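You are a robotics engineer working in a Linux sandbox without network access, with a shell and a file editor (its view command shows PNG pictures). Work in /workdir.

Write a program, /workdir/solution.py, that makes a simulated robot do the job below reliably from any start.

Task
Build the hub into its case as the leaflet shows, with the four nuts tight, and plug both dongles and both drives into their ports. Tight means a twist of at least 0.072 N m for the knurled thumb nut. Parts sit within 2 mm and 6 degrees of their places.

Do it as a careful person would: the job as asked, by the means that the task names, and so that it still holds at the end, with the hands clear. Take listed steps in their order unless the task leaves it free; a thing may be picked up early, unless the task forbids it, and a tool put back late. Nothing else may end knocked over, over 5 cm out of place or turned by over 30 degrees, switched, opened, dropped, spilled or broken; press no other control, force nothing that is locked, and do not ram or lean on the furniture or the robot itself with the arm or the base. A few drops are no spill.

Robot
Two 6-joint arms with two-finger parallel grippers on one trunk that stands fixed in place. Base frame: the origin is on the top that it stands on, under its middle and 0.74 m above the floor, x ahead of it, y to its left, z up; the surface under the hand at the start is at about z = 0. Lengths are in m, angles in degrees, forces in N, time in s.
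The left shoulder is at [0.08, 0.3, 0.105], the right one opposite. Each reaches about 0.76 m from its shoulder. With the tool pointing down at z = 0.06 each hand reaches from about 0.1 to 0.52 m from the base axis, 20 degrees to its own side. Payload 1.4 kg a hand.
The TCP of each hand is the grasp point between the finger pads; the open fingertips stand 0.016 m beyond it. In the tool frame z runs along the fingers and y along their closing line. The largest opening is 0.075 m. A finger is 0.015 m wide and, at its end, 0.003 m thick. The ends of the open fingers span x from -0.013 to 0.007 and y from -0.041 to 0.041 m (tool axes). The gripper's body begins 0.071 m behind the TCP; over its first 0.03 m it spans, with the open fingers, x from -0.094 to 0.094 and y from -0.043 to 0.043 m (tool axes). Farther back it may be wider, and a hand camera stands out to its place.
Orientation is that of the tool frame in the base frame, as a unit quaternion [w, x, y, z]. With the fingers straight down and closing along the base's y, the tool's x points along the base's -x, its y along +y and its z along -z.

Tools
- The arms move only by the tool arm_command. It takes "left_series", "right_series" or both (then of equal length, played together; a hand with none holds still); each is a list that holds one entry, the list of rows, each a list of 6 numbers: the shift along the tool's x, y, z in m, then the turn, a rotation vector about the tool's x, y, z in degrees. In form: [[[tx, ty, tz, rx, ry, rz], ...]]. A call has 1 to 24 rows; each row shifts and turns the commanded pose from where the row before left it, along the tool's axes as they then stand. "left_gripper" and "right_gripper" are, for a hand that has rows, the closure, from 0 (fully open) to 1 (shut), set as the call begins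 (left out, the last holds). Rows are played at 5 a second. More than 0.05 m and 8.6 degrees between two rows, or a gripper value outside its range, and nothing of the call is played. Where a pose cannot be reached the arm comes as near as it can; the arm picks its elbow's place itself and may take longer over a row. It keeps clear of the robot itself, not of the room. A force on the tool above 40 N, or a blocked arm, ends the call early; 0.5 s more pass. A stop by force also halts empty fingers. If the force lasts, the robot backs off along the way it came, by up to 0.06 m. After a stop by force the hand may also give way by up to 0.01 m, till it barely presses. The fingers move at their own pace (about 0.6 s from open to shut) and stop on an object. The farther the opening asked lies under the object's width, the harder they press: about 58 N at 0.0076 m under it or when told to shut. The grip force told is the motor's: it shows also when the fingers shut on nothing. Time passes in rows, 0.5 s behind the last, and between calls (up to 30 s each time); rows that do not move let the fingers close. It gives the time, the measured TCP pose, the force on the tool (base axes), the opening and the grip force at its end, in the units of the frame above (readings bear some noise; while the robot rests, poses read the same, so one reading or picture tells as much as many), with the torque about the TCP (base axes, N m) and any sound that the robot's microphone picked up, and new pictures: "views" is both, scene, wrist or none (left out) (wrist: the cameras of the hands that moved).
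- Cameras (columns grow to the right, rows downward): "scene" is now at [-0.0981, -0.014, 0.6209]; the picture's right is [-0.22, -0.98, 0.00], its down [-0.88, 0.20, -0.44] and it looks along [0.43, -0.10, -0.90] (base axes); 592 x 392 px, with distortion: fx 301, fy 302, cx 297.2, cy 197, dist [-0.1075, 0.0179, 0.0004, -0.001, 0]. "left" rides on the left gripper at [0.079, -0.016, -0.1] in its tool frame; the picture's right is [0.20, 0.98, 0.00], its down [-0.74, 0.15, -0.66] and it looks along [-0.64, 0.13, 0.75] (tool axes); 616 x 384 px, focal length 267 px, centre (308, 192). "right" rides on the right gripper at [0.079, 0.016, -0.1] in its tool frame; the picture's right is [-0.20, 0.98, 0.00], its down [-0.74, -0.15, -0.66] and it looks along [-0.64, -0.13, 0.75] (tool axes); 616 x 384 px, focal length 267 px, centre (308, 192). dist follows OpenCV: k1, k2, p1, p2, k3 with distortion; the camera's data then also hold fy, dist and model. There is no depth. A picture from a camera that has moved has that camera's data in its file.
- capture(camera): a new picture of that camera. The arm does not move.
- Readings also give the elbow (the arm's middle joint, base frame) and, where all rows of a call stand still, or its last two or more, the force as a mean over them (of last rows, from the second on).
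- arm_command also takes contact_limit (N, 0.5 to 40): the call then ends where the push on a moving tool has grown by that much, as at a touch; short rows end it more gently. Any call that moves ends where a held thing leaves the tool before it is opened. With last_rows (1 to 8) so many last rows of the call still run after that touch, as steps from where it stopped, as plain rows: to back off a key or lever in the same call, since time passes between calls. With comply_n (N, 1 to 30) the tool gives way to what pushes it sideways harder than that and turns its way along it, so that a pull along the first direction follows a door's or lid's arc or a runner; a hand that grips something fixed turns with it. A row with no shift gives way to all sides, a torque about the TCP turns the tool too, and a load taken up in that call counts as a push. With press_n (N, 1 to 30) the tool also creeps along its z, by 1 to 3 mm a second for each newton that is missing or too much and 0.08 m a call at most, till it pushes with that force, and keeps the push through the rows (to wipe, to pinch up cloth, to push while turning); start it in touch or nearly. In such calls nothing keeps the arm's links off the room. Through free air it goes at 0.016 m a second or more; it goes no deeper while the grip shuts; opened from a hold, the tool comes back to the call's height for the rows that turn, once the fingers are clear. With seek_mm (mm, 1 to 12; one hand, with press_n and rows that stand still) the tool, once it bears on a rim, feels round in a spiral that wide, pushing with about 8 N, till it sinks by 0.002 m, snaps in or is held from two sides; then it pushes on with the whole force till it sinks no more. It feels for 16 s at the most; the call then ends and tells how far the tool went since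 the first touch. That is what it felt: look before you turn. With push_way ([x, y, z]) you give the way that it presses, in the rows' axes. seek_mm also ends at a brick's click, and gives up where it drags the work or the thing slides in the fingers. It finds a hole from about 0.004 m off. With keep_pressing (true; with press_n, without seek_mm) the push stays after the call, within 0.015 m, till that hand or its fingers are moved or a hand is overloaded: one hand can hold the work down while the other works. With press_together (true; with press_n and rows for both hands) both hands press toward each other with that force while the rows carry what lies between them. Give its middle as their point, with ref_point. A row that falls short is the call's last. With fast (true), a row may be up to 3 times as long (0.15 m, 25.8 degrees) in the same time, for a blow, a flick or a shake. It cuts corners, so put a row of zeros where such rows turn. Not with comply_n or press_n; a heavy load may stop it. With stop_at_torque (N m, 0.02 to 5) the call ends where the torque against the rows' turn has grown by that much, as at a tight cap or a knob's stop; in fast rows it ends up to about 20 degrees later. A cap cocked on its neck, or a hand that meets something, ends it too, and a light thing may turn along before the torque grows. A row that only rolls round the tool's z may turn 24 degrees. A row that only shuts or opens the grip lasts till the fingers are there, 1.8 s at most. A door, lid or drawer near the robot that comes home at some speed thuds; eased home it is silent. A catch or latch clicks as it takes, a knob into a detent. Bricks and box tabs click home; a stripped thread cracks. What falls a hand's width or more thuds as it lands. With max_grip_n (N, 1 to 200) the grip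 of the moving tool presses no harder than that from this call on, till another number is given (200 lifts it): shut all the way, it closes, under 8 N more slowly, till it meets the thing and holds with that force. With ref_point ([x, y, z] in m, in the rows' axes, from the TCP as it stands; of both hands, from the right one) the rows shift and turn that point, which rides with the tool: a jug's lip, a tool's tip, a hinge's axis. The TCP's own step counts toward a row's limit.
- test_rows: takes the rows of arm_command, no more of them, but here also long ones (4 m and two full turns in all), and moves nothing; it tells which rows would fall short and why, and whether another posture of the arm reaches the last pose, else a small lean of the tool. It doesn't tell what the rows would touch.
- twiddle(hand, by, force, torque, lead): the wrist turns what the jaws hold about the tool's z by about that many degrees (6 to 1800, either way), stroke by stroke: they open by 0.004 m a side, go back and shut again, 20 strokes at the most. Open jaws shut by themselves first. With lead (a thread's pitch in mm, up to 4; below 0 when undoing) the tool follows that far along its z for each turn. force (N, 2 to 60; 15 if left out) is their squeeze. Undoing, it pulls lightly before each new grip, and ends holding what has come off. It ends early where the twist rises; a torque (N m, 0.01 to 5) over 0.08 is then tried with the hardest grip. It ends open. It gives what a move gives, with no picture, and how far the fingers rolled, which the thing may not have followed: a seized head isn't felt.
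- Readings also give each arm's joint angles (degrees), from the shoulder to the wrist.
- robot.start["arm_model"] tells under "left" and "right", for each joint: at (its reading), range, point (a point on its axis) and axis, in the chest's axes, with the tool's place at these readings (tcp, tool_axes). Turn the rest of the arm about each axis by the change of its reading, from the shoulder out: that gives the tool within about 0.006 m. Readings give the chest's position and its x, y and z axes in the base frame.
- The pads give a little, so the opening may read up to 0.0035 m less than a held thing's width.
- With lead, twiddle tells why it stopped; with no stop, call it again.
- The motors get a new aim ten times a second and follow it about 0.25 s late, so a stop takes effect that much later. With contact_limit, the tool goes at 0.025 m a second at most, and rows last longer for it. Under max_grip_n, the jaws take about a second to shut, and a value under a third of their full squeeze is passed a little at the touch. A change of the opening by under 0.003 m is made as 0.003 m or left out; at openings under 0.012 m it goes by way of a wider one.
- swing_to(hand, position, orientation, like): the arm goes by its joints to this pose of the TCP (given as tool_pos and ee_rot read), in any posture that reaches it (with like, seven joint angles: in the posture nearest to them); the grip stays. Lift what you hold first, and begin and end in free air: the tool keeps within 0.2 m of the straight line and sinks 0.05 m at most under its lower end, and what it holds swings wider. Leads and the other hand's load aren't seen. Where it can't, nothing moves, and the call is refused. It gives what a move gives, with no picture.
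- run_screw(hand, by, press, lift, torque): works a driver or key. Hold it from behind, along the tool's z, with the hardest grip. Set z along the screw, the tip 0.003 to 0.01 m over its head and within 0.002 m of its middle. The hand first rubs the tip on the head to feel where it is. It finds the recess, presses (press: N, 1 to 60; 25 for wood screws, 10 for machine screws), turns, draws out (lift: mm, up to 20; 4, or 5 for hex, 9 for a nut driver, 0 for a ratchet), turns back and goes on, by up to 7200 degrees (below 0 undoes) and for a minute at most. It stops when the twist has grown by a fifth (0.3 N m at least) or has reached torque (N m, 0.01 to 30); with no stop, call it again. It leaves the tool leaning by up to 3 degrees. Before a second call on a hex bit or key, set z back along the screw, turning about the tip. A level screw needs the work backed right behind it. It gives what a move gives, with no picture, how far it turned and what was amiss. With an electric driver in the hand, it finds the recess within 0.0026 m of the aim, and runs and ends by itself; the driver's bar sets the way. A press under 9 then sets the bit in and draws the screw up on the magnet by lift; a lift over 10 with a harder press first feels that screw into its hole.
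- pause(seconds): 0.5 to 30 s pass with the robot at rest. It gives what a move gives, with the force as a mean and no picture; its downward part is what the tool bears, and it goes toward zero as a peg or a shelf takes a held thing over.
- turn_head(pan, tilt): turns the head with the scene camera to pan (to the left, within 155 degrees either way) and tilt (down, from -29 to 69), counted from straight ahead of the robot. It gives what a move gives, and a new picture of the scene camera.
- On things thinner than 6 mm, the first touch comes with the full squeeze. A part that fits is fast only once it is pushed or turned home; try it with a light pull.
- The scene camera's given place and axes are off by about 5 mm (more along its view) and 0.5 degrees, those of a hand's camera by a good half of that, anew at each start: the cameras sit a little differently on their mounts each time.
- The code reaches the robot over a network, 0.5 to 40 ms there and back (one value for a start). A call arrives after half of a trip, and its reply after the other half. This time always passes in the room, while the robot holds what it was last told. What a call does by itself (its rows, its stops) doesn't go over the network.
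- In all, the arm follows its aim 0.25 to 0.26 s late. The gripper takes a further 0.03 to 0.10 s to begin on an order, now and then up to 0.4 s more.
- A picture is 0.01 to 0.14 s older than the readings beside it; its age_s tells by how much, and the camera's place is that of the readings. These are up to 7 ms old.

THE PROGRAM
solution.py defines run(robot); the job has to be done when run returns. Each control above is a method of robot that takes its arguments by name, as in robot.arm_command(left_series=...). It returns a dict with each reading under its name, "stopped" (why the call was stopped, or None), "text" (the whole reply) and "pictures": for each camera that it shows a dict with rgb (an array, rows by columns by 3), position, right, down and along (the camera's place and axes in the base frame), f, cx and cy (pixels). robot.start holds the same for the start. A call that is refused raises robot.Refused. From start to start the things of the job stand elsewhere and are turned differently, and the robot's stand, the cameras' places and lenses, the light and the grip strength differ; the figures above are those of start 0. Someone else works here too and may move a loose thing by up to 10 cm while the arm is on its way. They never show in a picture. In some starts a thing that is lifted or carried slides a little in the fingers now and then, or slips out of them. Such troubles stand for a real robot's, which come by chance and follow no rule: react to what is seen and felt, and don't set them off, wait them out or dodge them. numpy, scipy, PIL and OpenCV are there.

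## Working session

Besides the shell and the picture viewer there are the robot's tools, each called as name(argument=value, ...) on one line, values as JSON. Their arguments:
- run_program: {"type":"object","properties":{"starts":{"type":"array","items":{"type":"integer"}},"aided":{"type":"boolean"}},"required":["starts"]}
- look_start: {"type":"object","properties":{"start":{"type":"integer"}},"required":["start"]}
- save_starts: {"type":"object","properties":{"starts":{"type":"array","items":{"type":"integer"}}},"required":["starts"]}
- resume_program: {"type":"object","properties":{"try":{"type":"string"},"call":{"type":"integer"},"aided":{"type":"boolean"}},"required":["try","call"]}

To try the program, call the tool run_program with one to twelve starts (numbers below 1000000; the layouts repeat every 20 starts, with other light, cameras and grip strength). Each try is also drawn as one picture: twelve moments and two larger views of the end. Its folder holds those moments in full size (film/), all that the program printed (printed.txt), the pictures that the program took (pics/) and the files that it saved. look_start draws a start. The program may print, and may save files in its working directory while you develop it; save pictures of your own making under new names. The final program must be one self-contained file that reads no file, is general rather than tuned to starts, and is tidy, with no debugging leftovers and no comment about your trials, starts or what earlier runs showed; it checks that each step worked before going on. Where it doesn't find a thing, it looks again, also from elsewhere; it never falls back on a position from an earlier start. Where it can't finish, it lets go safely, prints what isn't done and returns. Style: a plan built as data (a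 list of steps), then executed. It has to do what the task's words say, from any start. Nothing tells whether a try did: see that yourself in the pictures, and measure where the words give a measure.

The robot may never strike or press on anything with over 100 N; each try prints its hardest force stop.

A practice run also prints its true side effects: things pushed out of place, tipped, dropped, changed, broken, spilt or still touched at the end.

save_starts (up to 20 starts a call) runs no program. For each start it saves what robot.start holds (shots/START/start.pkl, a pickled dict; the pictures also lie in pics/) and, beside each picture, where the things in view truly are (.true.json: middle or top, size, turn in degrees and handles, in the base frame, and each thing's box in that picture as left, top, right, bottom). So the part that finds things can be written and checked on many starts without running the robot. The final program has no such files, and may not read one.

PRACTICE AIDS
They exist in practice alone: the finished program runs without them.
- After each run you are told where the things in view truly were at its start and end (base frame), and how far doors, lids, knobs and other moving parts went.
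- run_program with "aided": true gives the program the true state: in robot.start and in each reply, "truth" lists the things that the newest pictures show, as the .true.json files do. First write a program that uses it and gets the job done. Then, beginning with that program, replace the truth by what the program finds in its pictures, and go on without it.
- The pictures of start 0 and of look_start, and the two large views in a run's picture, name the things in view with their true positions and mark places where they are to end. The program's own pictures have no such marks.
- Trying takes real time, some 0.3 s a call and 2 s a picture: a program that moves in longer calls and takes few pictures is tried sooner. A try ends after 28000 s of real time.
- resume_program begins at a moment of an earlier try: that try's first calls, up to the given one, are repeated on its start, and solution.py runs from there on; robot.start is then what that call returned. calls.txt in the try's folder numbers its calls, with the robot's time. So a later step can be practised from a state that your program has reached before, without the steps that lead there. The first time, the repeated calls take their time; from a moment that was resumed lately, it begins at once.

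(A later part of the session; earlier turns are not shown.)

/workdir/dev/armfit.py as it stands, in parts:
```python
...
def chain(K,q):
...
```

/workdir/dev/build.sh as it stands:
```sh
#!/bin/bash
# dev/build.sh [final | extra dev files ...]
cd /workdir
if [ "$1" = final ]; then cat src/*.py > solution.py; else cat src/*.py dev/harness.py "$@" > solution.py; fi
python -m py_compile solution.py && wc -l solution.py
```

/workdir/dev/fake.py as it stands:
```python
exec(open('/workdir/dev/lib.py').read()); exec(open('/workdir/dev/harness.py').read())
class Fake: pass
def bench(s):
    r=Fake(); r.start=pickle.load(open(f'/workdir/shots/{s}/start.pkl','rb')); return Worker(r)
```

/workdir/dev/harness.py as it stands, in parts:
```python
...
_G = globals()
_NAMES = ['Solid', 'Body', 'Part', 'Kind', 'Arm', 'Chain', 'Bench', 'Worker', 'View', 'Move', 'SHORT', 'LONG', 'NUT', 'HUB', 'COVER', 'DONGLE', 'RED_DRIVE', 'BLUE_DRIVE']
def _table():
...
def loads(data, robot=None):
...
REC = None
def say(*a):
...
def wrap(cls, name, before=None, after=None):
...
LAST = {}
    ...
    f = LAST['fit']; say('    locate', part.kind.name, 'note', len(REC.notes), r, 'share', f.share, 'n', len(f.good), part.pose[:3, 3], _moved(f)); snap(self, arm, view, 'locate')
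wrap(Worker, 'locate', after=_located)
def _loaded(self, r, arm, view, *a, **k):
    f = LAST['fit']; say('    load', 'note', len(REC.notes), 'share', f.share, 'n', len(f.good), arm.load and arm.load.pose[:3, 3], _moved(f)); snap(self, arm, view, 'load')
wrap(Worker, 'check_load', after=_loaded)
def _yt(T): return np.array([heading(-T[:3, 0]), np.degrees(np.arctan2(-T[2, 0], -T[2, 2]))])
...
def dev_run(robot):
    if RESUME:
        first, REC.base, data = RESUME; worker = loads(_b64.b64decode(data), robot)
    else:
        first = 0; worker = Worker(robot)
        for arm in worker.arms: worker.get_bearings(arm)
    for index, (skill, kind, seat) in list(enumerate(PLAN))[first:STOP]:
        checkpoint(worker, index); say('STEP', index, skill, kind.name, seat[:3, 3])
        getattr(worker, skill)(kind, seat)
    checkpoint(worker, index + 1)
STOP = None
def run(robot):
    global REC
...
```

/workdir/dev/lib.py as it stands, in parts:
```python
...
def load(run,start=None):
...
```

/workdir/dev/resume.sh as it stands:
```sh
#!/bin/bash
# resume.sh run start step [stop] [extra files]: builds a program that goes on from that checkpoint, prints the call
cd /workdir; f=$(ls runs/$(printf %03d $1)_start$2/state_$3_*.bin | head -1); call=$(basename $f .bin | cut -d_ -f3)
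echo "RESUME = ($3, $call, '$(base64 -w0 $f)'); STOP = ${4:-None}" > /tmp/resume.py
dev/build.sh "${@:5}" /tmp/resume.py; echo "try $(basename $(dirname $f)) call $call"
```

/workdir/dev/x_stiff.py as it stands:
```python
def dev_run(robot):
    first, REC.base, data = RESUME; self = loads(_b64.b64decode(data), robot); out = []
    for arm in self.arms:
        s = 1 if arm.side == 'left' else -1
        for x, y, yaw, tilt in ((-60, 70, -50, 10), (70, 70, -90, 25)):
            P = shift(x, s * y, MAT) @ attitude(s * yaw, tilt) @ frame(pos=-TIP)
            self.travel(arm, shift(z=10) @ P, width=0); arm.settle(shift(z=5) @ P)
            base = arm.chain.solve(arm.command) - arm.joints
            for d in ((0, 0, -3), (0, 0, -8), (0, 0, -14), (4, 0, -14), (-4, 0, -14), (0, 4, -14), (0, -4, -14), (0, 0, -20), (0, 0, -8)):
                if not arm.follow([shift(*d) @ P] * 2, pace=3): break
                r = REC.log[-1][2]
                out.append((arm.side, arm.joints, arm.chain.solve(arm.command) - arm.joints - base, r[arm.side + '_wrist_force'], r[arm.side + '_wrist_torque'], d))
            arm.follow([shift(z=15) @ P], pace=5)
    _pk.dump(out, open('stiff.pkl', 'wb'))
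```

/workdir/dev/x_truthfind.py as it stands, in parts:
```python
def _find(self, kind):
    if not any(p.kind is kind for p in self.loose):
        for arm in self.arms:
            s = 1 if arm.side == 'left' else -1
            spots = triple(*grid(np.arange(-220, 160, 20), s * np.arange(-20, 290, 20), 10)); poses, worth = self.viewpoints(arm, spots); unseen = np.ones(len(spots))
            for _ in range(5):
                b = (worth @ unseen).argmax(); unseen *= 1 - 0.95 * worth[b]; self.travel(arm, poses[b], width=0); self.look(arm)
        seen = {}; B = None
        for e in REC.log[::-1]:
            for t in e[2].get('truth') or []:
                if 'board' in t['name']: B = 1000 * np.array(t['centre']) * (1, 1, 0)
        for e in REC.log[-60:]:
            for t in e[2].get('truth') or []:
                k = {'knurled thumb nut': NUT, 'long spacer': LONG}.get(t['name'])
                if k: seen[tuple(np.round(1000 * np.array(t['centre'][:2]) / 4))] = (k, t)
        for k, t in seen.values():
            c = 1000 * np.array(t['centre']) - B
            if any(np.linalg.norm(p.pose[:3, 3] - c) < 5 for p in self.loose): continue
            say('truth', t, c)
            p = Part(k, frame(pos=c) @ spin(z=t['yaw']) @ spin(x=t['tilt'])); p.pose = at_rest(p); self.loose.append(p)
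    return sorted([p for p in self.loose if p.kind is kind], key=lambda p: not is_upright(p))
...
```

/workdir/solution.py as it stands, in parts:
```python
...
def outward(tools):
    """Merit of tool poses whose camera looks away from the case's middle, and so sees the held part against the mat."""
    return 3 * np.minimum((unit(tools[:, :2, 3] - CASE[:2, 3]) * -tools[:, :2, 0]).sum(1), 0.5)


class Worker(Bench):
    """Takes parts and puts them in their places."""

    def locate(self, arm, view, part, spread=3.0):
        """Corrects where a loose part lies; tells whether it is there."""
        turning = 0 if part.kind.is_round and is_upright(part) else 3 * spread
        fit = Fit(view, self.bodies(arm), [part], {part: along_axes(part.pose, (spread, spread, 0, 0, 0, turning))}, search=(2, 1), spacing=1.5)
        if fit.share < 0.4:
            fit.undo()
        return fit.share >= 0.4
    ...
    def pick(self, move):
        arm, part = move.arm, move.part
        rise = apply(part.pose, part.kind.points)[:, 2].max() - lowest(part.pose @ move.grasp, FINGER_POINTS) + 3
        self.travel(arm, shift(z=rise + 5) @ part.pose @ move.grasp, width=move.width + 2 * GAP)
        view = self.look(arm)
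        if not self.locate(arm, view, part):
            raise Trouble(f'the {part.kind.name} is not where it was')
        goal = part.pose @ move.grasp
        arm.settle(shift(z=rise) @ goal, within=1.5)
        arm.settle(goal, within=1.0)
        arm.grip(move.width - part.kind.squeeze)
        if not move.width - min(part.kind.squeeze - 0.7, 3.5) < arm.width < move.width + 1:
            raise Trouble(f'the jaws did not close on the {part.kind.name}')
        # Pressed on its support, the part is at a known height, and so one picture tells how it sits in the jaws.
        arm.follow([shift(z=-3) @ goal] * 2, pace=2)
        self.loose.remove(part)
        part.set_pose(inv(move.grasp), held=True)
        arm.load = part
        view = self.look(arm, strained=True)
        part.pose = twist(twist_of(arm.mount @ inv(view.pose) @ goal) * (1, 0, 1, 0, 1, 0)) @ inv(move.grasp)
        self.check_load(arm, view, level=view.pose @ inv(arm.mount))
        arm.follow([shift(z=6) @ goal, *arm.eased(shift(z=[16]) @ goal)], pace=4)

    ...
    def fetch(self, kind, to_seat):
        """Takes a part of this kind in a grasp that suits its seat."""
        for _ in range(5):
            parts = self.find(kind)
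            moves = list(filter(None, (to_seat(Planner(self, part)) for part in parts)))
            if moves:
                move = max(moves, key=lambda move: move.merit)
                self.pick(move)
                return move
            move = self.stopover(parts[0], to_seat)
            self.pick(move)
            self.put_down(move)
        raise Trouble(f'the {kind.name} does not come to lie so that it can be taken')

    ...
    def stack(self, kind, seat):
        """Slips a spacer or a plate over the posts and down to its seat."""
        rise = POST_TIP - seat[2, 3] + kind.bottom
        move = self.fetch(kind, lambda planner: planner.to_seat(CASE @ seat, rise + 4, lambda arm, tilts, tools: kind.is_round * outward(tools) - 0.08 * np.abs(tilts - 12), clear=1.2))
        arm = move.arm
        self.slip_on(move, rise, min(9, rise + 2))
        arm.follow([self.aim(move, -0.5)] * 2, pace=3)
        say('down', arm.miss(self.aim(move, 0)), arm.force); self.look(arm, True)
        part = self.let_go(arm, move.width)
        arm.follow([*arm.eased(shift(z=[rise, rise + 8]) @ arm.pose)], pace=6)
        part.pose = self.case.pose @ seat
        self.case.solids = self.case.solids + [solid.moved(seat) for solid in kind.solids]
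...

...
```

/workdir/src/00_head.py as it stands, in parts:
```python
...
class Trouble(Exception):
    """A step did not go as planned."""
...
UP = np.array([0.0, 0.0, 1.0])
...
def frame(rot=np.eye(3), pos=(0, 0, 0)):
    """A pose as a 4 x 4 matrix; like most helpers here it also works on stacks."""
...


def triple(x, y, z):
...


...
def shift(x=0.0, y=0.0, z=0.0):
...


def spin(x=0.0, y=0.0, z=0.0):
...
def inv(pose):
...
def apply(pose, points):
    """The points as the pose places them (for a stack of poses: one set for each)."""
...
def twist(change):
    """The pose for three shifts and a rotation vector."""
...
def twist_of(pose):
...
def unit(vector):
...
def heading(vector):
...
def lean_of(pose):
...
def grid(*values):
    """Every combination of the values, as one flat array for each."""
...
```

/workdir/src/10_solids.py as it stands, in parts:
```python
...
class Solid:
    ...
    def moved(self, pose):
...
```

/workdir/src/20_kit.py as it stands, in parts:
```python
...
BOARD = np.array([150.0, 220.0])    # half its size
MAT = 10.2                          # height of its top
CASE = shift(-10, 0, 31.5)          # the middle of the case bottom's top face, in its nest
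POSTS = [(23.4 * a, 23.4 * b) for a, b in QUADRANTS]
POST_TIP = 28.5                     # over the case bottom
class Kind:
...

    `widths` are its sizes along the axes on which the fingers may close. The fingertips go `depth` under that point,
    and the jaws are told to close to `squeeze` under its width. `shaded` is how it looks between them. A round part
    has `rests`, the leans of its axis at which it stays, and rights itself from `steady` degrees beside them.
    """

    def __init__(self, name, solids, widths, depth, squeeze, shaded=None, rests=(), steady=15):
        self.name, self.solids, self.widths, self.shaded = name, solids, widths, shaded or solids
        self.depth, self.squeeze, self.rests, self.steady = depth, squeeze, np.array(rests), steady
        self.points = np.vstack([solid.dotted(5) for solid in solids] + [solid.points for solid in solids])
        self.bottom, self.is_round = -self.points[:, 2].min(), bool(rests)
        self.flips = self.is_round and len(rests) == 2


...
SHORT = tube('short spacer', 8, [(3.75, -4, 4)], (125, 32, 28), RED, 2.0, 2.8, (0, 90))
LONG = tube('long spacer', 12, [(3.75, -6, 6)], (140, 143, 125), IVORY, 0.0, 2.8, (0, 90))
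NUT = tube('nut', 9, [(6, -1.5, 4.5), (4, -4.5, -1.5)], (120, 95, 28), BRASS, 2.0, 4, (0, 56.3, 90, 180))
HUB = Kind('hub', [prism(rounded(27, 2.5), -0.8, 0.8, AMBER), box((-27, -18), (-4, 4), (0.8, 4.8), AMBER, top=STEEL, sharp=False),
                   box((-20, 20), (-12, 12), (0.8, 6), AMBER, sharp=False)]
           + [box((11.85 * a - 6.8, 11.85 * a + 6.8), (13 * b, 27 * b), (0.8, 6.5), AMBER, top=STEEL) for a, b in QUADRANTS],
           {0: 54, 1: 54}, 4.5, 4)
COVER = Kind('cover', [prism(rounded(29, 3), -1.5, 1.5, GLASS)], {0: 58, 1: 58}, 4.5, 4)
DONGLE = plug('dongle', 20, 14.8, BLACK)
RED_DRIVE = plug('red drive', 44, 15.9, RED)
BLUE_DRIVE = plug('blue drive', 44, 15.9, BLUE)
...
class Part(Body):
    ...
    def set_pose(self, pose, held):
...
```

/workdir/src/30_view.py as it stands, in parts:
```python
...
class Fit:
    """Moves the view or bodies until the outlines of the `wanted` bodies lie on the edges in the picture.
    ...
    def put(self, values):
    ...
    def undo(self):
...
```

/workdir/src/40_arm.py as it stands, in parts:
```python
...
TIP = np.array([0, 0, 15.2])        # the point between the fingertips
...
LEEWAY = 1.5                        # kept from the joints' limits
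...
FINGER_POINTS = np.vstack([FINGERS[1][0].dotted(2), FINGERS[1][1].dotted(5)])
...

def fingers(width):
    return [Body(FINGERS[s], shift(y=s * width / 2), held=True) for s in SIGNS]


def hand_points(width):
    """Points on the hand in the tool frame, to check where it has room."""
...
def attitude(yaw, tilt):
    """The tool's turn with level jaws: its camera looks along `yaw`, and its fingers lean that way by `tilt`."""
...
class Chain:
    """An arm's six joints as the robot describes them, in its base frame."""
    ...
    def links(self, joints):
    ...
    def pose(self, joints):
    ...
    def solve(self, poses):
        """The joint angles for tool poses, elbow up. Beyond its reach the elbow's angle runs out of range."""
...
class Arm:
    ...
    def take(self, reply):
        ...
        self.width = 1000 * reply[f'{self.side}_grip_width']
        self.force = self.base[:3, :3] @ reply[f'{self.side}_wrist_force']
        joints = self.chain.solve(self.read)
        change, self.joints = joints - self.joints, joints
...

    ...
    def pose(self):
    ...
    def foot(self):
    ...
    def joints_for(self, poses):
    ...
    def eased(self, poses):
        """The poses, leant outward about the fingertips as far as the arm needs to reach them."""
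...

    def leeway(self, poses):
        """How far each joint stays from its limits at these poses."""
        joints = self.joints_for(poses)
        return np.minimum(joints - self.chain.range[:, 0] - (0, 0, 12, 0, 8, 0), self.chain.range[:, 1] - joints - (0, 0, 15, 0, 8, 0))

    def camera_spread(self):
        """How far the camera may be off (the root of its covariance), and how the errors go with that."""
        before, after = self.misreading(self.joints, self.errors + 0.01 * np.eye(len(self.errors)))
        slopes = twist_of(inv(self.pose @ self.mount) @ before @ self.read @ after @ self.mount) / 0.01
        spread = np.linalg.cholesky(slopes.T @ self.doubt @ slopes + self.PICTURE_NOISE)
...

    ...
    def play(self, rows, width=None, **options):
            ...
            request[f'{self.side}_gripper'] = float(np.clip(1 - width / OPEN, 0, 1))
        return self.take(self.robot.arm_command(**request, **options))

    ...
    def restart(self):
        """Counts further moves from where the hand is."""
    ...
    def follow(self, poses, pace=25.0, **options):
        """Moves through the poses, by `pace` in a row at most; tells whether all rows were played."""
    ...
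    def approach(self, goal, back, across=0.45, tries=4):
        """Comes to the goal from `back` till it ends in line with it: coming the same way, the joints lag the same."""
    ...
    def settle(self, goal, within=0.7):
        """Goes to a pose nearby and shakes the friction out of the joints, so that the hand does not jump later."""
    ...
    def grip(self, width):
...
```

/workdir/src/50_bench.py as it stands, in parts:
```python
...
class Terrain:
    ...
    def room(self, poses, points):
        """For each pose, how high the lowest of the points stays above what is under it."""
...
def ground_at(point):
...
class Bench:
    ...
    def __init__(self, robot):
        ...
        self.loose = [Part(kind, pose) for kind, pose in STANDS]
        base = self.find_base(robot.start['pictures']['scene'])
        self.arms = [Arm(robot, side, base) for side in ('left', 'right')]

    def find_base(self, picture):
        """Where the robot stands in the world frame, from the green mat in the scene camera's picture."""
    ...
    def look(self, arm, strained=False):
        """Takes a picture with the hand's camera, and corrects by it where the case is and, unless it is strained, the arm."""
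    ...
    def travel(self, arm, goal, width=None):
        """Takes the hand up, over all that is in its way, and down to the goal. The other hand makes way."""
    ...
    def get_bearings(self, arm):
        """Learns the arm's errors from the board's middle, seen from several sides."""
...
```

```bash
cd /workdir && cat > /tmp/k2.py <<'EOF'
exec(open('/tmp/k.py').read().split('for run,s')[0])
from scipy.optimize import least_squares
D=pickle.load(open('/workdir/runs/023_start7/stiff.pkl','rb')); st=pickle.load(open('/workdir/shots/7/start.pkl','rb')); C={s:Chain(st,s) for s in ('left','right')}
def jt(c,q):
    L=c.links(q); p=apply(L[5]@c.tool,TIP); ax=np.array([l[:3,:3]@a for l,a in zip(L,c.axes)]); pt=np.array([apply(l,p_) for l,p_ in zip(L,c.points)])
    return np.cross(ax,p-pt)/1000
for side,q,dq,F,M,d in D[:9]+D[27:]: print(side[0],d,dq,np.array(F),jt(C[side],q)@F)
Js=[jt(C[d[0]],d[1]) for d in D]; DQ=np.radians([d[2] for d in D]); F=np.array([d[3] for d in D])
def res(p,show=False):
    K=np.exp(p); out=[]; Fs=[]
    for J,dq,f in zip(Js,DQ,F):
        A=np.vstack([J/K[:,None]/0.004,np.eye(3)/3]); b=np.r_[-dq/0.004,f/3]; x=np.linalg.lstsq(A,b,rcond=None)[0]; out.append(A@x-b); Fs.append(x)
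    if show: print(np.std(out,0), np.array(Fs)[[2,7,16,25,34]])
    return np.concatenate(out)
r=least_squares(res,np.log([80,80,80,20,10,10])); print(np.exp(r.x)); res(r.x,True)
EOF
python /tmp/k2.py
```

```text
l (0, 0, -3) [ 0.09  0.35  0.4  -0.31  0.13  0.08] [0.4 0.4 2.2] [-0.2  -0.73 -0.55 -0.02  0.11 -0.03]
l (0, 0, -8) [ 0.13  0.73  1.02 -1.28  0.26  0.12] [ 1.3 -1.1  6.5] [-0.04 -2.3  -2.19 -0.5   0.04 -0.02]
l (0, 0, -14) [ 0.13  1.21  1.76 -2.47  0.11  0.02] [ 1.8 -0.5  9.4] [-0.31 -3.25 -2.89 -0.51  0.2  -0.06]
l (4, 0, -14) [-0.06  1.79  0.91 -2.19  0.06 -0.27] [-2.1  1.2  9. ] [ 0.2  -2.75 -1.42  0.52 -0.07  0.03]
l (-4, 0, -14) [ 0.19  1.47  1.47 -1.56 -0.16  0.26] [1.2 0.4 9. ] [-0.39 -3.02 -2.45 -0.27  0.24 -0.06]
l (0, 4, -14) [-0.1   1.49  1.4  -1.54 -0.08 -0.29] [-0.3 -0.7  8.1] [ 0.25 -2.69 -2.12 -0.17 -0.09  0.02]
l (0, -4, -14) [ 0.22  1.86  0.83 -2.03 -0.16  0.29] [-2.1  3.   8.3] [-0.25 -2.4  -0.82  0.85  0.16 -0.02]
l (0, 0, -20) [ 0.03  2.1   1.91 -3.05 -0.27 -0.15] [ 0.8 -1.4 12. ] [ 0.16 -4.1  -3.52 -0.53 -0.03 -0.  ]
l (0, 0, -8) [ 0.02  1.14  0.48 -0.67 -0.17 -0.16] [-2.4  0.9  4.5] [ 0.35 -1.27 -0.31  0.56 -0.16  0.05]
r (0, 0, -3) [-0.1   0.48  0.49 -0.69 -0.07 -0.07] [2.9 1.5 3.4] [-0.09 -1.74 -1.97 -0.95 -0.09 -0.13]
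r (0, 0, -8) [-0.06  0.79  1.11 -1.54 -0.11 -0.16] [5.  1.5 7. ] [-0.57 -3.45 -3.57 -1.56 -0.01 -0.23]
r (0, 0, -14) [ 0.05  1.77  0.73 -1.47  0.15 -0.31] [-0.9 -1.2  7. ] [-0.25 -2.86 -1.56  0.07 -0.1   0.03]
r (4, 0, -14) [-0.11  2.11  0.31 -1.8  -0.12 -0.52] [-5.5 -2.3  5.4] [ 0.37 -1.75  0.34  1.32 -0.28  0.24]
r (-4, 0, -14) [ 0.13  1.68  0.82 -0.86  0.14 -0.16] [ 1.4 -0.2  5.8] [-0.4  -2.57 -2.02 -0.53 -0.02 -0.07]
r (0, 4, -14) [ 0.46  2.23 -0.05 -1.16  0.03 -0.21] [-3.4 -4.2  6.1] [-0.83 -2.14 -0.18  1.02  0.18  0.15]
r (0, -4, -14) [-0.1   1.61  0.99 -1.22  0.18 -0.78] [1.2 1.1 6.2] [ 0.15 -2.78 -2.25 -0.64 -0.26 -0.06]
r (0, 0, -20) [-0.07  2.32  1.16 -2.18  0.08 -0.54] [-0.2 -0.8  9.1] [-0.26 -3.82 -2.42 -0.22 -0.17 -0.01]
r (0, 0, -8) [ 0.09  1.3   0.17 -0.51  0.15 -0.42] [-3.6 -1.6  2.6] [ 0.21 -0.75  0.5   0.9  -0.14  0.16]
[317.02  91.89  97.09   0.     0.     1.85]
[0.71 1.05 1.75 0.   0.   1.01 0.81 0.51 0.39] [[-0.32  0.09  8.18]
 [-0.55  0.12 11.51]
 [-0.68  2.07  8.61]
 [-0.4  -0.02 12.03]
 [-0.52 -2.03  8.92]]
```

```bash
cd /workdir && cp -r src old/src_023 && cat > src/60_moves.py <<'EOF'
# ---------------------------------------------------------------- choosing grasps

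TILTS = np.array([-38, -30, -20, -10, -5, 0, 2.5, 5, 10, 15, 20, 25, 30, 34, 38])
YAWS = np.arange(0, 360, 15)
OFFSETS = (0, -2.5, 2.5)    # of the fingers along a part, for one that lies close to something else
GAP = 4.0                   # between an open finger and the part
STEADY = 22                 # a round part rights itself from this many degrees


def is_upright(part):
    return lean_of(part.pose) < 20


def lowest(poses, points):
    return apply(poses, points)[..., 2].min(-1)


def rested(kind, poses):
    """The poses into which parts of this kind would settle from these, and by how many degrees they turn for that."""
    axes = poses[:, :3, 2] * np.where(kind.flips & (poses[:, 2:3, 2] < 0), -1, 1)
    leans = np.degrees(np.arccos(np.clip(axes[:, 2], -1, 1)))
    nearest = np.abs(leans[:, None] - kind.rests).argmin(1)
    yaws = heading(axes) + 90 if kind.is_round else heading(poses[:, :3, 0])
    places = shift(*poses[:, :2, 3].T, ground_at(poses[:, :3, 3]) + kind.heights[nearest])
    return places @ spin(z=yaws) @ spin(x=kind.rests[nearest]), np.abs(leans - kind.rests[nearest])


def at_rest(kind, pose):
    return Part(kind, rested(kind, pose[None])[0][0])


def tumbles(poses):
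    """How often a resting part has to be tipped over till it stands upright."""
    return np.ceil((lean_of(poses) - 20) / 90)


def pinches(part):
    """For each width that level jaws can close on, the yaws of the tool at which they do."""
    if part.kind.is_round and abs(part.pose[2, 2]) > 0.9:
        return [(part.kind.widths[0], YAWS)]
    return [(width, heading(part.pose[:3, axis]) + np.array([-90, 90]))
            for axis, width in part.kind.widths.items() if abs(part.pose[2, axis]) < 0.2]


def grasps(part, yaws, tilts, offsets):
    """The tool's poses for pinching the part."""
    middle, (sine, cosine) = part.pose[:3, 3], (np.sin(np.radians(tilts)), np.cos(np.radians(tilts)))
    depth = min(part.kind.depth if is_upright(part) else 4.5, middle[2] - ground_at(middle) - 0.9)
    return (frame(pos=middle) @ spin(z=yaws) @ shift(x=offsets) @ attitude(0, tilts)
            @ shift(-3 * sine, 0, (depth - 2.5 * np.abs(sine)) / cosine - TIP[2]))


def tilt_of(tools):
    return np.degrees(np.arctan2(-tools[..., 2, 0], -tools[..., 2, 2]))


class Move:
    """One way of taking a part: the arm, the tool's pose on the part, the part's width there, and where the part goes."""

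    def __init__(self, arm, part, grasp, width, goal, merit):
        self.arm, self.part, self.grasp, self.width, self.goal, self.merit = arm, part, grasp, width, goal, merit


def best_of(moves):
    return max((move for move in moves if move and np.isfinite(move.merit)), key=lambda move: move.merit, default=None)


class Planner:
    """Rates the ways in which the arms can move one part, or could if it lay elsewhere."""

    def __init__(self, bench, part):
        self.arms, self.failed = bench.arms, bench.failed
        self.terrains = [bench.terrain(margin, without=part) for margin in (0.5, 2, 5)]

    def rate(self, arm, tools, width, back=6 * UP, care=1.0):
        """How good the tool's poses are for the joints and the fingers; minus infinity where they won't do.

        An arm is the stiffer and the more exact the less it reaches out; `care` tells how much that counts.
        """
        leeway = np.minimum(arm.leeway(tools), arm.leeway(frame(pos=back) @ tools)).min(1)
        reach = np.linalg.norm(tools[:, :2, 3] - arm.foot[:2], axis=1)
        merits = np.where(leeway > LEEWAY, 0.1 * np.minimum(leeway, 12) - care * (reach / 300) ** 2, -np.inf)
        merits -= 0.002 * np.abs(arm.joints_for(tools)[:, 5])
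        for failed in self.failed:
            merits -= 5 * np.exp(-np.linalg.norm((tools - failed)[:, :3] / (0.7, 0.7, 0.7, 40), axis=(1, 2)) ** 2)
        points, fits = np.vstack([hand_points(width + 2 * GAP), hand_points(width + 1)[:2 * len(FINGER_POINTS)]]), np.isfinite(merits)
        for terrain, loss in zip(self.terrains, (np.inf, 4, 1.5)):
            fits[fits] = terrain.room(tools[fits], points) > 0.3
            merits[~fits] -= loss
        return merits

    def picks(self, part):
        """For each arm and width, the grasps that it can take the part with, and their merits."""
        for arm, (width, yaws) in itertools.product(self.arms, pinches(part)):
            yaws, tilts, offsets = grid(yaws, TILTS, OFFSETS)
            tools = grasps(part, yaws, tilts, offsets)
            merits = self.rate(arm, tools, width) - 0.8 * np.abs(offsets)
            sight = np.linspace(TIP, arm.mount[:3, 3], 30)[2:]
            merits -= 3 * (self.terrains[0].room(tools, sight) < 0)
            keep = np.isfinite(merits)
            if keep.any():
                yield arm, width, inv(part.pose) @ tools[keep], merits[keep]

    def to_seat(self, part, seat, back, liking):
        """The best move straight to the seat, which the part enters from `back`. `liking` rates the tool's poses there."""
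        moves, seats = [], seat @ spin(z=YAWS if part.kind.is_round else [0])
        for arm, width, holds, merits in self.picks(part) if is_upright(part) else []:
            pick, way = grid(range(len(holds)), range(len(seats)))
            tools = seats[way] @ holds[pick]
            merits = merits[pick] + liking(arm, tools)
            # Of the grasps that put the tool in the same pose at the seat, only the best one is worth rating.
            order = np.argsort(-merits)
            some = order[np.unique(np.round(tools[order].reshape(-1, 16), 2) + 0.0, axis=0, return_index=True)[1]]
            merits = merits[some] + self.rate(arm, shift(z=1.2) @ tools[some], width, back, care=2.5)
            k = some[merits.argmax()]
            moves.append(Move(arm, part, holds[pick[k]], width, seats[way[k]], merits.max()))
        return best_of(moves)

    def to_ground(self, part, spot):
        """For each arm and each way its hand may face, the move to the spot that leaves the part most nearly upright."""
        moves, kind = [], part.kind
        for arm, width, holds, merits in self.picks(part):
            turned = attitude(0, TILTS)[:, None] @ inv(holds)
            settled, turns = rested(kind, turned.reshape(-1, 4, 4))
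            losses = 20 * tumbles(settled) + np.where(turns > (STEADY if kind.is_round else 1), np.inf, 0.15 * turns)
            merits = merits - losses.reshape(len(TILTS), -1) - 0.02 * np.abs(TILTS[:, None] - 10)
            holds, turned, merits = holds[merits.argmax(1)], turned[np.arange(len(TILTS)), merits.argmax(1)], merits.max(1)
            turned[:, :3, 3] = 0
            under = np.minimum(lowest(turned, kind.points), lowest(turned @ holds, FINGER_POINTS) - 0.5)
            for yaw in YAWS[::2]:
                goals = frame(pos=spot) @ spin(z=yaw) @ shift(z=-under) @ turned
                rated = merits + self.rate(arm, goals @ holds, width)
                moves.append(Move(arm, part, holds[rated.argmax()], width, goals[rated.argmax()], rated.max()))
        return sorted((move for move in moves if np.isfinite(move.merit)), key=lambda move: -move.merit)

    def stopover(self, part, spots, *seating):
        """A move to one of the spots, from which the part can go on to its seat or be tipped nearer to upright."""
        for spot in spots:
            moves = self.to_ground(part, spot)[:12 if part.kind.is_round else None]
            for move in moves:
                laid = at_rest(part.kind, move.goal)
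                if is_upright(laid):
                    further = self.to_seat(laid, *seating)
                else:
                    further = best_of(other for other in self.to_ground(laid, spot)
                                      if tumbles(at_rest(part.kind, other.goal).pose) < tumbles(laid.pose))
                move.merit += further.merit if further else -np.inf
                if further and part.kind.is_round and is_upright(laid):
                    return move
            if best_of(moves):
                return best_of(moves)
        return None


EOF
python - <<'EOF'
s=open('/workdir/src/20_kit.py').read()
s=s.replace("""and the jaws are told to close to `squeeze` under its width. `shaded` is how it looks between them. A round part
    has `rests`, the leans of its axis at which it stays, and rights itself from `steady` degrees beside them.""",
"""and the jaws are told to close to `squeeze` under its width. `shaded` is how it looks between them. `rests` are
    the leans of its z axis at which it stays.""")
s=s.replace("shaded=None, rests=(), steady=15):","shaded=None, rests=(0,)):")
s=s.replace("self.depth, self.squeeze, self.rests, self.steady = depth, squeeze, np.array(rests), steady","self.depth, self.squeeze, self.rests = depth, squeeze, np.array(rests)")
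s=s.replace("""        self.bottom, self.is_round = -self.points[:, 2].min(), bool(rests)
        self.flips = self.is_round and len(rests) == 2""","""        self.heights = -apply(spin(x=rests), self.points)[..., 2].min(1)
        self.is_round, self.flips = len(rests) > 1, len(rests) == 2""")
open('/workdir/src/20_kit.py','w').write(s)
s=open('/workdir/src/40_arm.py').read()
old=s[s.index("    def leeway"):s.index("    def camera_spread")]
new='''    def leeway(self, poses):
        """How far each joint stays from its limits at these poses and, last, the hand from the arm's own shoulder."""
        joints = self.joints_for(poses)
        limits = np.minimum(joints - self.chain.range[:, 0] - (0, 0, 12, 0, 8, 0), self.chain.range[:, 1] - joints - (0, 0, 15, 0, 8, 0))
        away = apply(poses, BULGES[:, :3]) - self.foot
        away[..., 2] = np.maximum(away[..., 2] - 36, 0)
        return np.c_[limits, (np.linalg.norm(away, axis=-1) - BULGES[:, 3]).min(-1) / 2]

'''
s=s.replace(old,new)
s=s.replace("""

def fingers(width):""","""BULGES = np.array([(-30, 0, -80, 147), (60, 0, -100, 109), (-60, 0, 20, 147)])     # points on the hand, and the room they need


def fingers(width):""",1)
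s=s.replace("""        return self.take(self.robot.arm_command(**request, **options))""","""        reply = self.take(self.robot.arm_command(**request, **options))
        if self.load and reply[f'{self.side}_finger_force'] < 4:
            self.restart()
            raise Trouble(f'the {self.load.kind.name} has slipped out of the fingers')
        return reply""")
s=s.replace("""        self.force = self.base[:3, :3] @ reply[f'{self.side}_wrist_force']
""","""        self.force, self.torque = (self.base[:3, :3] @ reply[f'{self.side}_wrist_{name}'] for name in ('force', 'torque'))
""")
open('/workdir/src/40_arm.py','w').write(s)
s=open('/workdir/src/50_bench.py').read()
s=s.replace("""        base = self.find_base(""","""        self.failed = []        # poses of the tool at which something went wrong
        base = self.find_base(""")
open('/workdir/src/50_bench.py','w').write(s)
EOF
sed -n 1,22p src/40_arm.py | tail -12
```

```text
FINGER_POINTS = np.vstack([FINGERS[1][0].dotted(2), FINGERS[1][1].dotted(5)])
PALM_POINTS = np.vstack([triple(*grid(np.linspace(-94, 94, 20), np.linspace(-43, 43, 10), -71)),
                         triple(*grid((-94, 104), np.linspace(-43, 43, 6), (-85, -100, -125))),
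                         [(x, y, z) for x, y in ring(60, count=12) for z in (-130, -165, -200)]])
BULGES = np.array([(-30, 0, -80, 147), (60, 0, -100, 109), (-60, 0, 20, 147)])     # points on the hand, and the room they need


def fingers(width):
    return [Body(FINGERS[s], shift(y=s * width / 2), held=True) for s in SIGNS]


def hand_points(width):
```

```bash
cd /workdir && cat > src/70_skills.py <<'EOF'
# ---------------------------------------------------------------- handling parts

# How far beside the aim each further peck goes: across the jaws' closing line, and along it.
PECKS = np.array([(0, 0), (0, 0), (0, 0), (0.9, 0), (-0.9, 0), (0, 0.8), (0, -0.8), (1.7, 0), (-1.7, 0), (0, 0)])
STROKE = -7.5 * np.arange(29)   # the turns that a nut goes through in one grip
CONE = 1.8                      # how far a nut sinks on a post's tip before it is turned
TWIST = 0.13                    # N m; a nut is turned till it takes that much more than when it runs free
SOCKET = 12                     # how far a plug goes in


def outward(tools):
    """Merit of tool poses whose camera looks away from the case's middle, and so sees the held part against the mat."""
    return 3 * np.minimum((unit(tools[:, :2, 3] - CASE[:2, 3]) * -tools[:, :2, 0]).sum(1), 0.5)


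class Worker(Finder):
    """Takes parts and puts them in their places."""

    def check_load(self, arm, view, touching=None):
        """Corrects how the part sits in the jaws. Along `touching` (world axes) its place is known from a touch."""
        part, spreads = arm.load, [np.diag([0.4, 0.15, 0.4, 0, 1, 0]), np.diag([2, 0.2, 2, 0, 6, 0])]
        if touching is not None:
            way = touching @ arm.pose[:3, :3]
            for spread in spreads:
                spread[:3, 0], spread[:3, 2] = 3 * spread[0, 0] * unit(np.cross((0, 1, 0), way)), 0.2 * way
        fits = []
        for spread in spreads:
            fits.append(Fit(view, self.bodies(arm), [part], {part: along_axes(part.pose, spread)}, search=(1.5, 1), spacing=1.5))
            fits[-1].undo()
        fit = fits[int(fits[1].share > fits[0].share + 0.15)]
        fit.put(fit.values)
        return fit

    def pick(self, move):
        arm, part = move.arm, move.part
        rise = apply(part.pose, part.kind.points)[:, 2].max() - lowest(part.pose @ move.grasp, FINGER_POINTS) + 3
        self.attempted = part.pose @ move.grasp
        self.travel(arm, arm.eased(shift(z=[rise + 5]) @ part.pose @ move.grasp)[0], width=move.width + 2 * GAP)
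        if not self.locate(arm, self.look(arm), part):
            part.sure = False
            raise Trouble(f'the {part.kind.name} is not where it was')
        goal = part.pose @ move.grasp
        arm.settle(shift(z=min(rise, 6)) @ goal, within=1.5) if rise < 6 else arm.settle(arm.eased(shift(z=[rise]) @ goal)[0], within=1.5)
        arm.settle(goal, within=1.0)
        arm.grip(move.width - part.kind.squeeze)
        if not move.width - min(part.kind.squeeze - 0.7, 4) < arm.width < move.width + 1:
            part.sure = False
            raise Trouble(f'the jaws did not close on the {part.kind.name}')
        self.loose.remove(part)
        part.set_pose(inv(move.grasp), held=True)
        arm.load = part
        # Pressed on its support, the part is at a known height, and so one picture tells how it sits in the jaws.
        arm.follow([shift(z=-3) @ goal] * 2, pace=2)
        view = self.look(arm, strained=True)
        part.pose = twist(twist_of(arm.mount @ inv(view.pose) @ goal) * (1, 0, 1, 0, 1, 0)) @ part.pose
        self.check_load(arm, view, touching=UP)
        arm.follow(arm.eased(shift(z=[6, 16]) @ goal), pace=4)

    def let_go(self, arm, width):
        """Opens the jaws; gives the part's pose."""
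        part, arm.load = arm.load, None
        pose = arm.pose @ part.pose
        arm.grip(width + 2 * GAP - 1)
        return pose

    def put_down(self, move):
        arm, kind = move.arm, move.part.kind
        self.attempted = goal = move.goal @ move.grasp
        self.travel(arm, arm.eased(shift(z=[10]) @ goal)[0])
        self.check_load(arm, self.look(arm))
        under = min(lowest(goal @ arm.load.pose, kind.points), lowest(goal, FINGER_POINTS))
        arm.settle(shift(z=MAT + 4 - under) @ goal, within=2)
        arm.follow([shift(z=MAT - 1.5 - under) @ goal] * 2, pace=2)
        self.loose.append(at_rest(kind, self.let_go(arm, move.width)))
        arm.follow(arm.eased(shift(z=[6, 18]) @ arm.pose), pace=6)

    def free_spots(self, part):
        """Places on the mat with room for the part and the fingers; first those that both arms reach well."""
        reach = np.linalg.norm(part.kind.points, axis=1).max() + 15
        spots = triple(*grid(np.arange(-130, 131, 20), np.arange(-200, 201, 20), MAT))
        spots = spots[np.all(np.abs(spots[:, :2]) < BOARD + 10 - reach, axis=1)]
        spots = spots[self.terrain(reach, without=part).room(frame(pos=spots), np.zeros((1, 3))) > -1]
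        return spots[np.argsort(np.max([np.linalg.norm(spots - arm.foot, axis=1) for arm in self.arms], 0))][:36:3]

    def fetch(self, kind, seat, way, back, liking):
        """Takes a part of this kind in a grasp that suits its seat, by way of the mat if there is none as it lies."""
        seating = CASE @ seat, back * way, liking
        for _ in range(6):
            parts = self.find(kind)
            move = best_of(Planner(self, part).to_seat(part, *seating) for part in parts)
            if move:
                self.pick(move)
                move.way = way
                return move
            moves = (Planner(self, part).stopover(part, self.free_spots(part), *seating) for part in parts)
            move = next(filter(None, moves), None)
            if not move:
                raise Trouble(f'no hand can take the {kind.name}')
            self.pick(move)
            self.put_down(move)
        raise Trouble(f'the {kind.name} does not come to lie so that it can be taken')

    def seat_of(self, move, back=0.0):
        return self.case.pose @ inv(CASE) @ frame(pos=np.multiply.outer(back, move.way)) @ move.goal

    def aim(self, move, back):
        """The tool's pose that holds the part that far back from its seat."""
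        return self.seat_of(move, back) @ inv(move.part.pose)

    def slip_on(self, move, mouth, depth, lead=0.0):
        """Pecks with the part where it begins to enter, `mouth` back from its seat, till it goes in.

        A part with a `lead` goes in only that far, and the picture has to tell that it did.
        """
        arm, part, way = move.arm, move.part, move.way
        self.attempted = self.aim(move, 0)
        self.travel(arm, arm.eased(self.aim(move, [mouth + 9]))[0])
        for across, along in PECKS:
            arm.follow([self.aim(move, mouth + 5)], pace=3)
            self.check_load(arm, self.look(arm))
            jaws = arm.pose[:3, 1]
            aside = frame(pos=along * jaws + across * np.cross(way, jaws))
            arm.approach(aside @ self.aim(move, mouth + 3), 5 * way)
            arm.follow([aside @ self.aim(move, mouth - depth)] * 2, pace=1.5)
            miss = arm.miss(self.aim(move, mouth))
            say('   peck', across, along, miss, arm.force)
            if not lead and miss @ way > min(5.5, mouth - 2) and np.linalg.norm(np.cross(miss, way)) < 2.5:
                return
            if miss @ way < 5 and part.kind not in (HUB, COVER):
                view = self.look(arm, strained=True)
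                self.check_load(arm, view)
                tool = view.pose @ inv(arm.mount)
                placed = tool @ part.pose
                off = (self.seat_of(move, mouth - lead) - placed)[:3, 3]
                say('   blocked', off, np.cross(unit((placed - view.pose)[:3, 3]), off))
                if lead and np.linalg.norm(np.cross(unit((placed - view.pose)[:3, 3]), off)) < 0.55:
                    part.pose = inv(tool) @ frame(pos=off) @ placed
                    return
                part.pose = inv(tool) @ frame(pos=(off @ way + lead - 0.3) * way) @ placed
                self.check_load(arm, view, touching=way)
        raise Trouble(f'the {part.kind.name} does not go in')

    def confirm(self, arm, kind, seat, within=1.5):
        """Makes sure by a picture that a part has come to its seat, and from then on counts it to the case."""
        view, part = self.look(arm), Part(kind, self.case.pose @ seat)
        say('confirm', self.locate(arm, view, part, (0.3, 0.3, 3)), twist_of(inv(self.case.pose @ seat) @ part.pose))
        self.case.solids = self.case.solids + [solid.moved(seat) for solid in kind.solids]

    def stack(self, kind, seat):
        """Slips a spacer or a plate over the posts and down to its seat."""
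        mouth = POST_TIP - seat[2, 3] + kind.heights[0]
        move = self.fetch(kind, seat, UP, mouth + 4, lambda arm, tools: kind.is_round * outward(tools) - 0.08 * np.abs(tilt_of(tools) - 12))
        arm = move.arm
        self.slip_on(move, mouth, min(9, mouth + 2))
        arm.follow([self.aim(move, -0.5)] * 2, pace=3)
        say('down', arm.miss(self.aim(move, 0)), arm.force)
        self.let_go(arm, move.width)
        arm.follow(arm.eased(shift(z=[mouth, mouth + 8]) @ arm.pose), pace=6)
        self.confirm(arm, kind, seat)

    def screw(self, kind, seat):
        """Sets a nut on its post and turns it down, stroke by stroke, till the twist has risen enough."""
        def liking(arm, tools):
            roll = arm.joints_for(tools)[:, 5]
            return np.where((np.abs(tilt_of(tools)) < 6) & (roll > 60), -np.abs(tilt_of(tools)) - 0.05 * np.abs(roll - 100), -np.inf)

        mouth = POST_TIP - seat[2, 3] + kind.heights[0]
        move = self.fetch(kind, seat, UP, mouth + 2, liking)
        arm = move.arm
        self.slip_on(move, mouth, 6, lead=CONE)
        hold, height, twists, arm.load = inv(move.part.pose), mouth - CONE - 2, [], None
        upright = attitude(heading(-hold[:3, 0]), 0) @ shift(z=kind.depth - TIP[2])
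        for stroke in range(14):
            poses = self.seat_of(move, height) @ spin(z=STROKE) @ hold
            turns = STROKE[np.minimum.accumulate(arm.leeway(poses).min(1)) > 0]
            for last in range(4, len(turns), 4):
                arm.follow(poses[last - 3:last + 1])
                twists.append(arm.torque[2])
                tight = len(twists) > 20 and twists[-1] > np.median(twists) + TWIST
                if tight:
                    arm.follow(poses[last:last + 1] @ inv(hold) @ spin(z=-7) @ hold)
                    say('tight', arm.torque[2], np.median(twists), np.array(twists[-12:]), len(twists))
                    break
            arm.grip(move.width + 2 * GAP)
            if tight:
                break
            hold, height = upright, max(mouth - CONE - len(twists) / 24, 0.3)
            arm.follow(self.seat_of(move, height + 1) @ spin(z=turns[last::-1]) @ hold)
            self.look(arm)
            arm.settle(self.seat_of(move, height) @ hold, within=1.2)
            arm.grip(move.width - 9)
        arm.follow(arm.eased(shift(z=[6, 16]) @ arm.pose), pace=6)
        self.confirm(arm, kind, seat)

    def plug_in(self, kind, seat):
        """Pushes a plug into its port."""
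        move = self.fetch(kind, seat, -seat[:3, 0], SOCKET + 9, lambda arm, tools: -0.03 * np.abs(tilt_of(tools) - 25))
        arm = move.arm
        self.slip_on(move, SOCKET, 6, lead=1.0)


EOF
python - <<'EOF'
s=open('/workdir/src/70_skills.py').read()
s=s.replace("arm.settle(shift(z=min(rise, 6)) @ goal, within=1.5) if rise < 6 else arm.settle(","arm.settle(")
open('/workdir/src/70_skills.py','w').write(s)
EOF
cat > src/65_find.py <<'EOF'
# ---------------------------------------------------------------- finding parts


def along_axes(pose, spread):
    """Deviations along and about the axes in which the pose is given, for a Fit of the thing that has this pose."""
    spread = spread if np.ndim(spread) == 2 else np.diag(spread)
    return np.kron(np.eye(2), pose[:3, :3].T) @ spread[:, spread.any(0)]


class Finder(Bench):
    def locate(self, arm, view, part, spread=(3, 3, 0)):
        """Corrects where a part lies; tells whether it is there."""
        turning = 0 if part.kind.is_round and is_upright(part) else 3 * spread[0]
        bodies = self.bodies(arm) + [part] * (part not in self.loose)
        fit = Fit(view, bodies, [part], {part: along_axes(part.pose, (*spread, 0, 0, turning))}, search=(2, 1), spacing=1.5)
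        if fit.share < 0.4:
            fit.undo()
        return fit.share >= 0.4 or len(fit.good) < 10


EOF
cat > src/90_run.py <<'EOF'
# ---------------------------------------------------------------- the job


def port(kind, side, end):
    """The seat of a plug in the port on the left (1) or right (-1) side, at the far (1) or near (-1) end."""
    return shift(11.85 * end, (27 + kind.front) * side, 12.45) @ spin(z=-90 * side)


# Each step: the skill, the part, and its seat in the frame of the case bottom's top face.
PLAN = ([('stack', SHORT, shift(x, y, 4)) for x, y in POSTS]
        + [('stack', HUB, shift(z=8.8))]
        + [('stack', LONG, shift(x, y, 15.6)) for x, y in POSTS]
        + [('stack', COVER, shift(z=23.1))]
        + [('screw', NUT, shift(x, y, 29.1)) for x, y in POSTS]
        + [('plug_in', kind, port(kind, side, end))
           for kind, side, end in ((DONGLE, 1, -1), (DONGLE, -1, 1), (RED_DRIVE, 1, 1), (BLUE_DRIVE, -1, -1))])


def run(robot):
    worker = Worker(robot)
    for arm in worker.arms:
        worker.get_bearings(arm)
    for skill, kind, seat in PLAN:
        getattr(worker, skill)(kind, seat)
EOF
sed -i 's/p.pose = at_rest(p); self.loose/p = at_rest(k, p.pose); self.loose/' dev/x_truthfind.py
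cat > /tmp/pl.py <<'EOF'
exec(open('/workdir/dev/fake.py').read())
def show(m): return f'{m.arm.side[0]} {m.part.pose[:2,3].round()} {_yt(m.part.pose@m.grasp).round()} -> {m.goal[:2,3].round()} {_yt(m.goal@m.grasp).round()} off {m.grasp[0,3]:.1f} merit {m.merit:.1f}' if m else None
for s in (0,1,2,3,4,7,8,11,12,13):
    w=bench(s); t=time.time()
    for skill,kind,seat in PLAN:
        if skill=='plug_in':
            seating=CASE@seat,-21*seat[:3,0],lambda arm,tools:-0.03*np.abs(tilt_of(tools)-25)
            parts=[p for p in w.loose if p.kind is kind]
            m=best_of(Planner(w,p).to_seat(p,*seating) for p in parts)
            if m: print(s,kind.name,show(m))
            else: m=Planner(w,parts[0]).stopover(parts[0],w.free_spots(parts[0]),*seating); print(s,kind.name,'VIA',show(m))
        w.case.solids=w.case.solids+[x.moved(seat) for x in kind.solids]
        w.loose.remove(m.part) if skill=='plug_in' and m else [w.loose.remove(p) for p in [p for p in w.loose if p.kind is kind][:1]]
    print('   t',time.time()-t)
EOF
OMP_NUM_THREADS=1 python /tmp/pl.py
```

```text
0 dongle l [ 70. 110.] [-0. 34.] -> [-22.  39.] [-90.  34.] off -8.2 merit -7.2
0 dongle r [  70. -110.] [-0. 34.] -> [  2. -39.] [90. 34.] off -8.2 merit -9.2
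0 red drive l [  46. -155.] [-0. 25.] -> [ 2. 63.] [-90.  25.] off -4.1 merit -5.1
0 blue drive VIA l [ 46. 155.] [-0. 10.] -> [ 90. -40.] [-0. 10.] off -1.6 merit -7.2
   t 0.5702028274536133
1 dongle l [ 70. 110.] [-0. 34.] -> [-22.  39.] [-90.  34.] off -8.2 merit -7.6
1 dongle r [  70. -110.] [-0. 34.] -> [  2. -39.] [90. 34.] off -8.2 merit -11.5
1 red drive l [  46. -155.] [-0. 25.] -> [ 2. 63.] [-90.  25.] off -4.1 merit -5.4
1 blue drive VIA l [ 46. 155.] [-0. 10.] -> [ 90. -40.] [-120.   10.] off -1.6 merit -8.3
   t 0.46582722663879395
2 dongle l [ 70. 110.] [-0. 34.] -> [-22.  39.] [-90.  34.] off -8.2 merit -9.0
2 dongle r [  70. -110.] [-0. 34.] -> [  2. -39.] [90. 34.] off -8.2 merit -7.4
2 red drive VIA r [  46. -155.] [-0. 10.] -> [90. 40.] [30. 10.] off -1.6 merit -7.6
2 blue drive r [ 46. 155.] [-0. 25.] -> [-22. -63.] [90. 25.] off -4.1 merit -4.6
   t 0.5420658588409424
3 dongle l [ 70. 110.] [-0. 34.] -> [-22.  39.] [-90.  34.] off -8.2 merit -10.4
3 dongle r [  70. -110.] [-0. 34.] -> [  2. -39.] [90. 34.] off -8.2 merit -8.5
3 red drive VIA r [  46. -155.] [-0. 15.] -> [90. 40.] [-30.  15.] off -2.4 merit -10.6
3 blue drive r [ 46. 155.] [-0. 25.] -> [-22. -63.] [90. 25.] off -4.1 merit -5.6
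   t 0.39870452880859375
4 dongle l [ 70. 110.] [-0. 34.] -> [-22.  39.] [-90.  34.] off -8.2 merit -8.4
4 dongle r [  70. -110.] [-0. 34.] -> [  2. -39.] [90. 34.] off -8.2 merit -10.5
4 red drive l [  46. -155.] [-0. 30.] -> [ 2. 63.] [-90.  30.] off -5.0 merit -6.5
4 blue drive VIA l [ 46. 155.] [-0. 20.] -> [ 90. -40.] [30. 20.] off -3.3 merit -11.2
   t 0.3877370357513428
7 dongle l [ 70. 110.] [-0. 34.] -> [-22.  39.] [-90.  34.] off -8.2 merit -9.5
7 dongle r [  70. -110.] [-0. 34.] -> [  2. -39.] [90. 34.] off -8.2 merit -9.3
7 red drive VIA r [  46. -155.] [-0. 15.] -> [90. 40.] [60. 15.] off -2.4 merit -10.2
7 blue drive r [ 46. 155.] [-0. 34.] -> [-22. -63.] [90. 34.] off -5.7 merit -6.8
   t 0.35462021827697754
8 dongle l [ 70. 110.] [-0. 34.] -> [-22.  39.] [-90.  34.] off -8.2 merit -6.2
8 dongle r [  70. -110.] [-0. 34.] -> [  2. -39.] [90. 34.] off -8.2 merit -10.1
8 red drive l [  46. -155.] [-0. 25.] -> [ 2. 63.] [-90.  25.] off -4.1 merit -3.9
8 blue drive VIA l [ 46. 155.] [-0. 10.] -> [ 90. -40.] [-120.   10.] off -1.6 merit -5.9
   t 0.4982476234436035
11 dongle l [ 70. 110.] [-0. 34.] -> [-22.  39.] [-90.  34.] off -8.2 merit -8.1
11 dongle r [  70. -110.] [-0. 34.] -> [  2. -39.] [90. 34.] off -8.2 merit -6.2
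11 red drive VIA r [  46. -155.] [-0. 10.] -> [90. 40.] [-0. 10.] off -1.6 merit -5.9
11 blue drive r [ 46. 155.] [-0. 25.] -> [-22. -63.] [90. 25.] off -4.1 merit -3.5
   t 0.6347379684448242
12 dongle l [ 70. 110.] [-0. 34.] -> [-22.  39.] [-90.  34.] off -8.2 merit -6.4
12 dongle r [  70. -110.] [-0. 34.] -> [  2. -39.] [90. 34.] off -8.2 merit -8.0
12 red drive l [  46. -155.] [-0. 25.] -> [ 2. 63.] [-90.  25.] off -4.1 merit -4.3
12 blue drive r [ 46. 155.] [-0. 38.] -> [-22. -63.] [90. 38.] off -6.4 merit -6.1
   t 0.2215135097503662
13 dongle l [ 70. 110.] [-0. 34.] -> [-22.  39.] [-90.  34.] off -8.2 merit -11.3
13 dongle r [  70. -110.] [-0. 34.] -> [  2. -39.] [90. 34.] off -8.2 merit -7.9
13 red drive VIA r [  46. -155.] [-0. 10.] -> [90. 40.] [120.  10.] off -1.6 merit -8.5
13 blue drive r [ 46. 155.] [-0. 25.] -> [-22. -63.] [90. 25.] off -4.1 merit -4.8
   t 0.437497615814209
```

```bash
cd /workdir && python - <<'EOF'
s=open('dev/harness.py').read()
s=s.replace("worker = loads(_b64.b64decode(data), robot)\n","worker = loads(_b64.b64decode(data), robot); worker.__dict__.setdefault('failed', []); first = FIRST or first\n")
s=s.replace("STOP = None\n","STOP = FIRST = None\n")
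s=s.replace("def _loaded(self, r, arm, view, *a, **k):\n    f = LAST['fit'];","def _loaded(self, r, arm, view, *a, **k):\n    f = r;")
s=s.replace("'Bench', 'Worker',","'Bench', 'Worker',").replace("wrap(Worker, 'locate', after=_located)","wrap(Worker, 'locate', after=_located)")
open('dev/harness.py','w').write(s)
EOF
cat > dev/x_push.py <<'EOF'
FIRST = 14
def _truth(names):
    T = REC.log[-1][2].get('truth') or []
    return [(t['name'][:12], t['centre'], t['yaw'], t['tilt']) for t in T if any(n in t['name'] for n in names) and t['centre'][2] > 0.03 or 'board' in t['name']]
def _plug(self, kind, seat):
    move = self.fetch(kind, seat, -seat[:3, 0], SOCKET + 9, lambda arm, tools: -0.03 * np.abs(tilt_of(tools) - 25))
    arm = move.arm
    self.travel(arm, self.aim(move, SOCKET + 9))
    arm.follow([self.aim(move, SOCKET + 5)], pace=3)
    self.check_load(arm, self.look(arm))
    arm.approach(self.aim(move, SOCKET + 3), 5 * move.way)
    for back in np.arange(SOCKET, -28, -3):
        ok = arm.follow([self.aim(move, back)] * 2, pace=1.5)
        say('push', back, twist_of(inv(self.aim(move, 0) @ move.part.pose) @ arm.pose @ move.part.pose), arm.force, 'dq', arm.chain.solve(arm.command) - arm.joints)
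        if back % 6 == 0: self.look(arm, True); say('     ', _truth(['dongle', 'drive', 'bottom']))
        if not ok or any('sound' in k or 'heard' in k for k in REC.log[-1][2]): break
    self.let_go(arm, move.width); arm.follow([shift(z=20) @ arm.pose], pace=5); self.look(arm); say('     ', _truth(['dongle', 'drive', 'bottom']))
Worker.plug_in = _plug
EOF
dev/resume.sh 20 7 12 15 dev/x_truthfind.py dev/x_push.py
```

```text
1469 solution.py
try 020_start7 call 538
```

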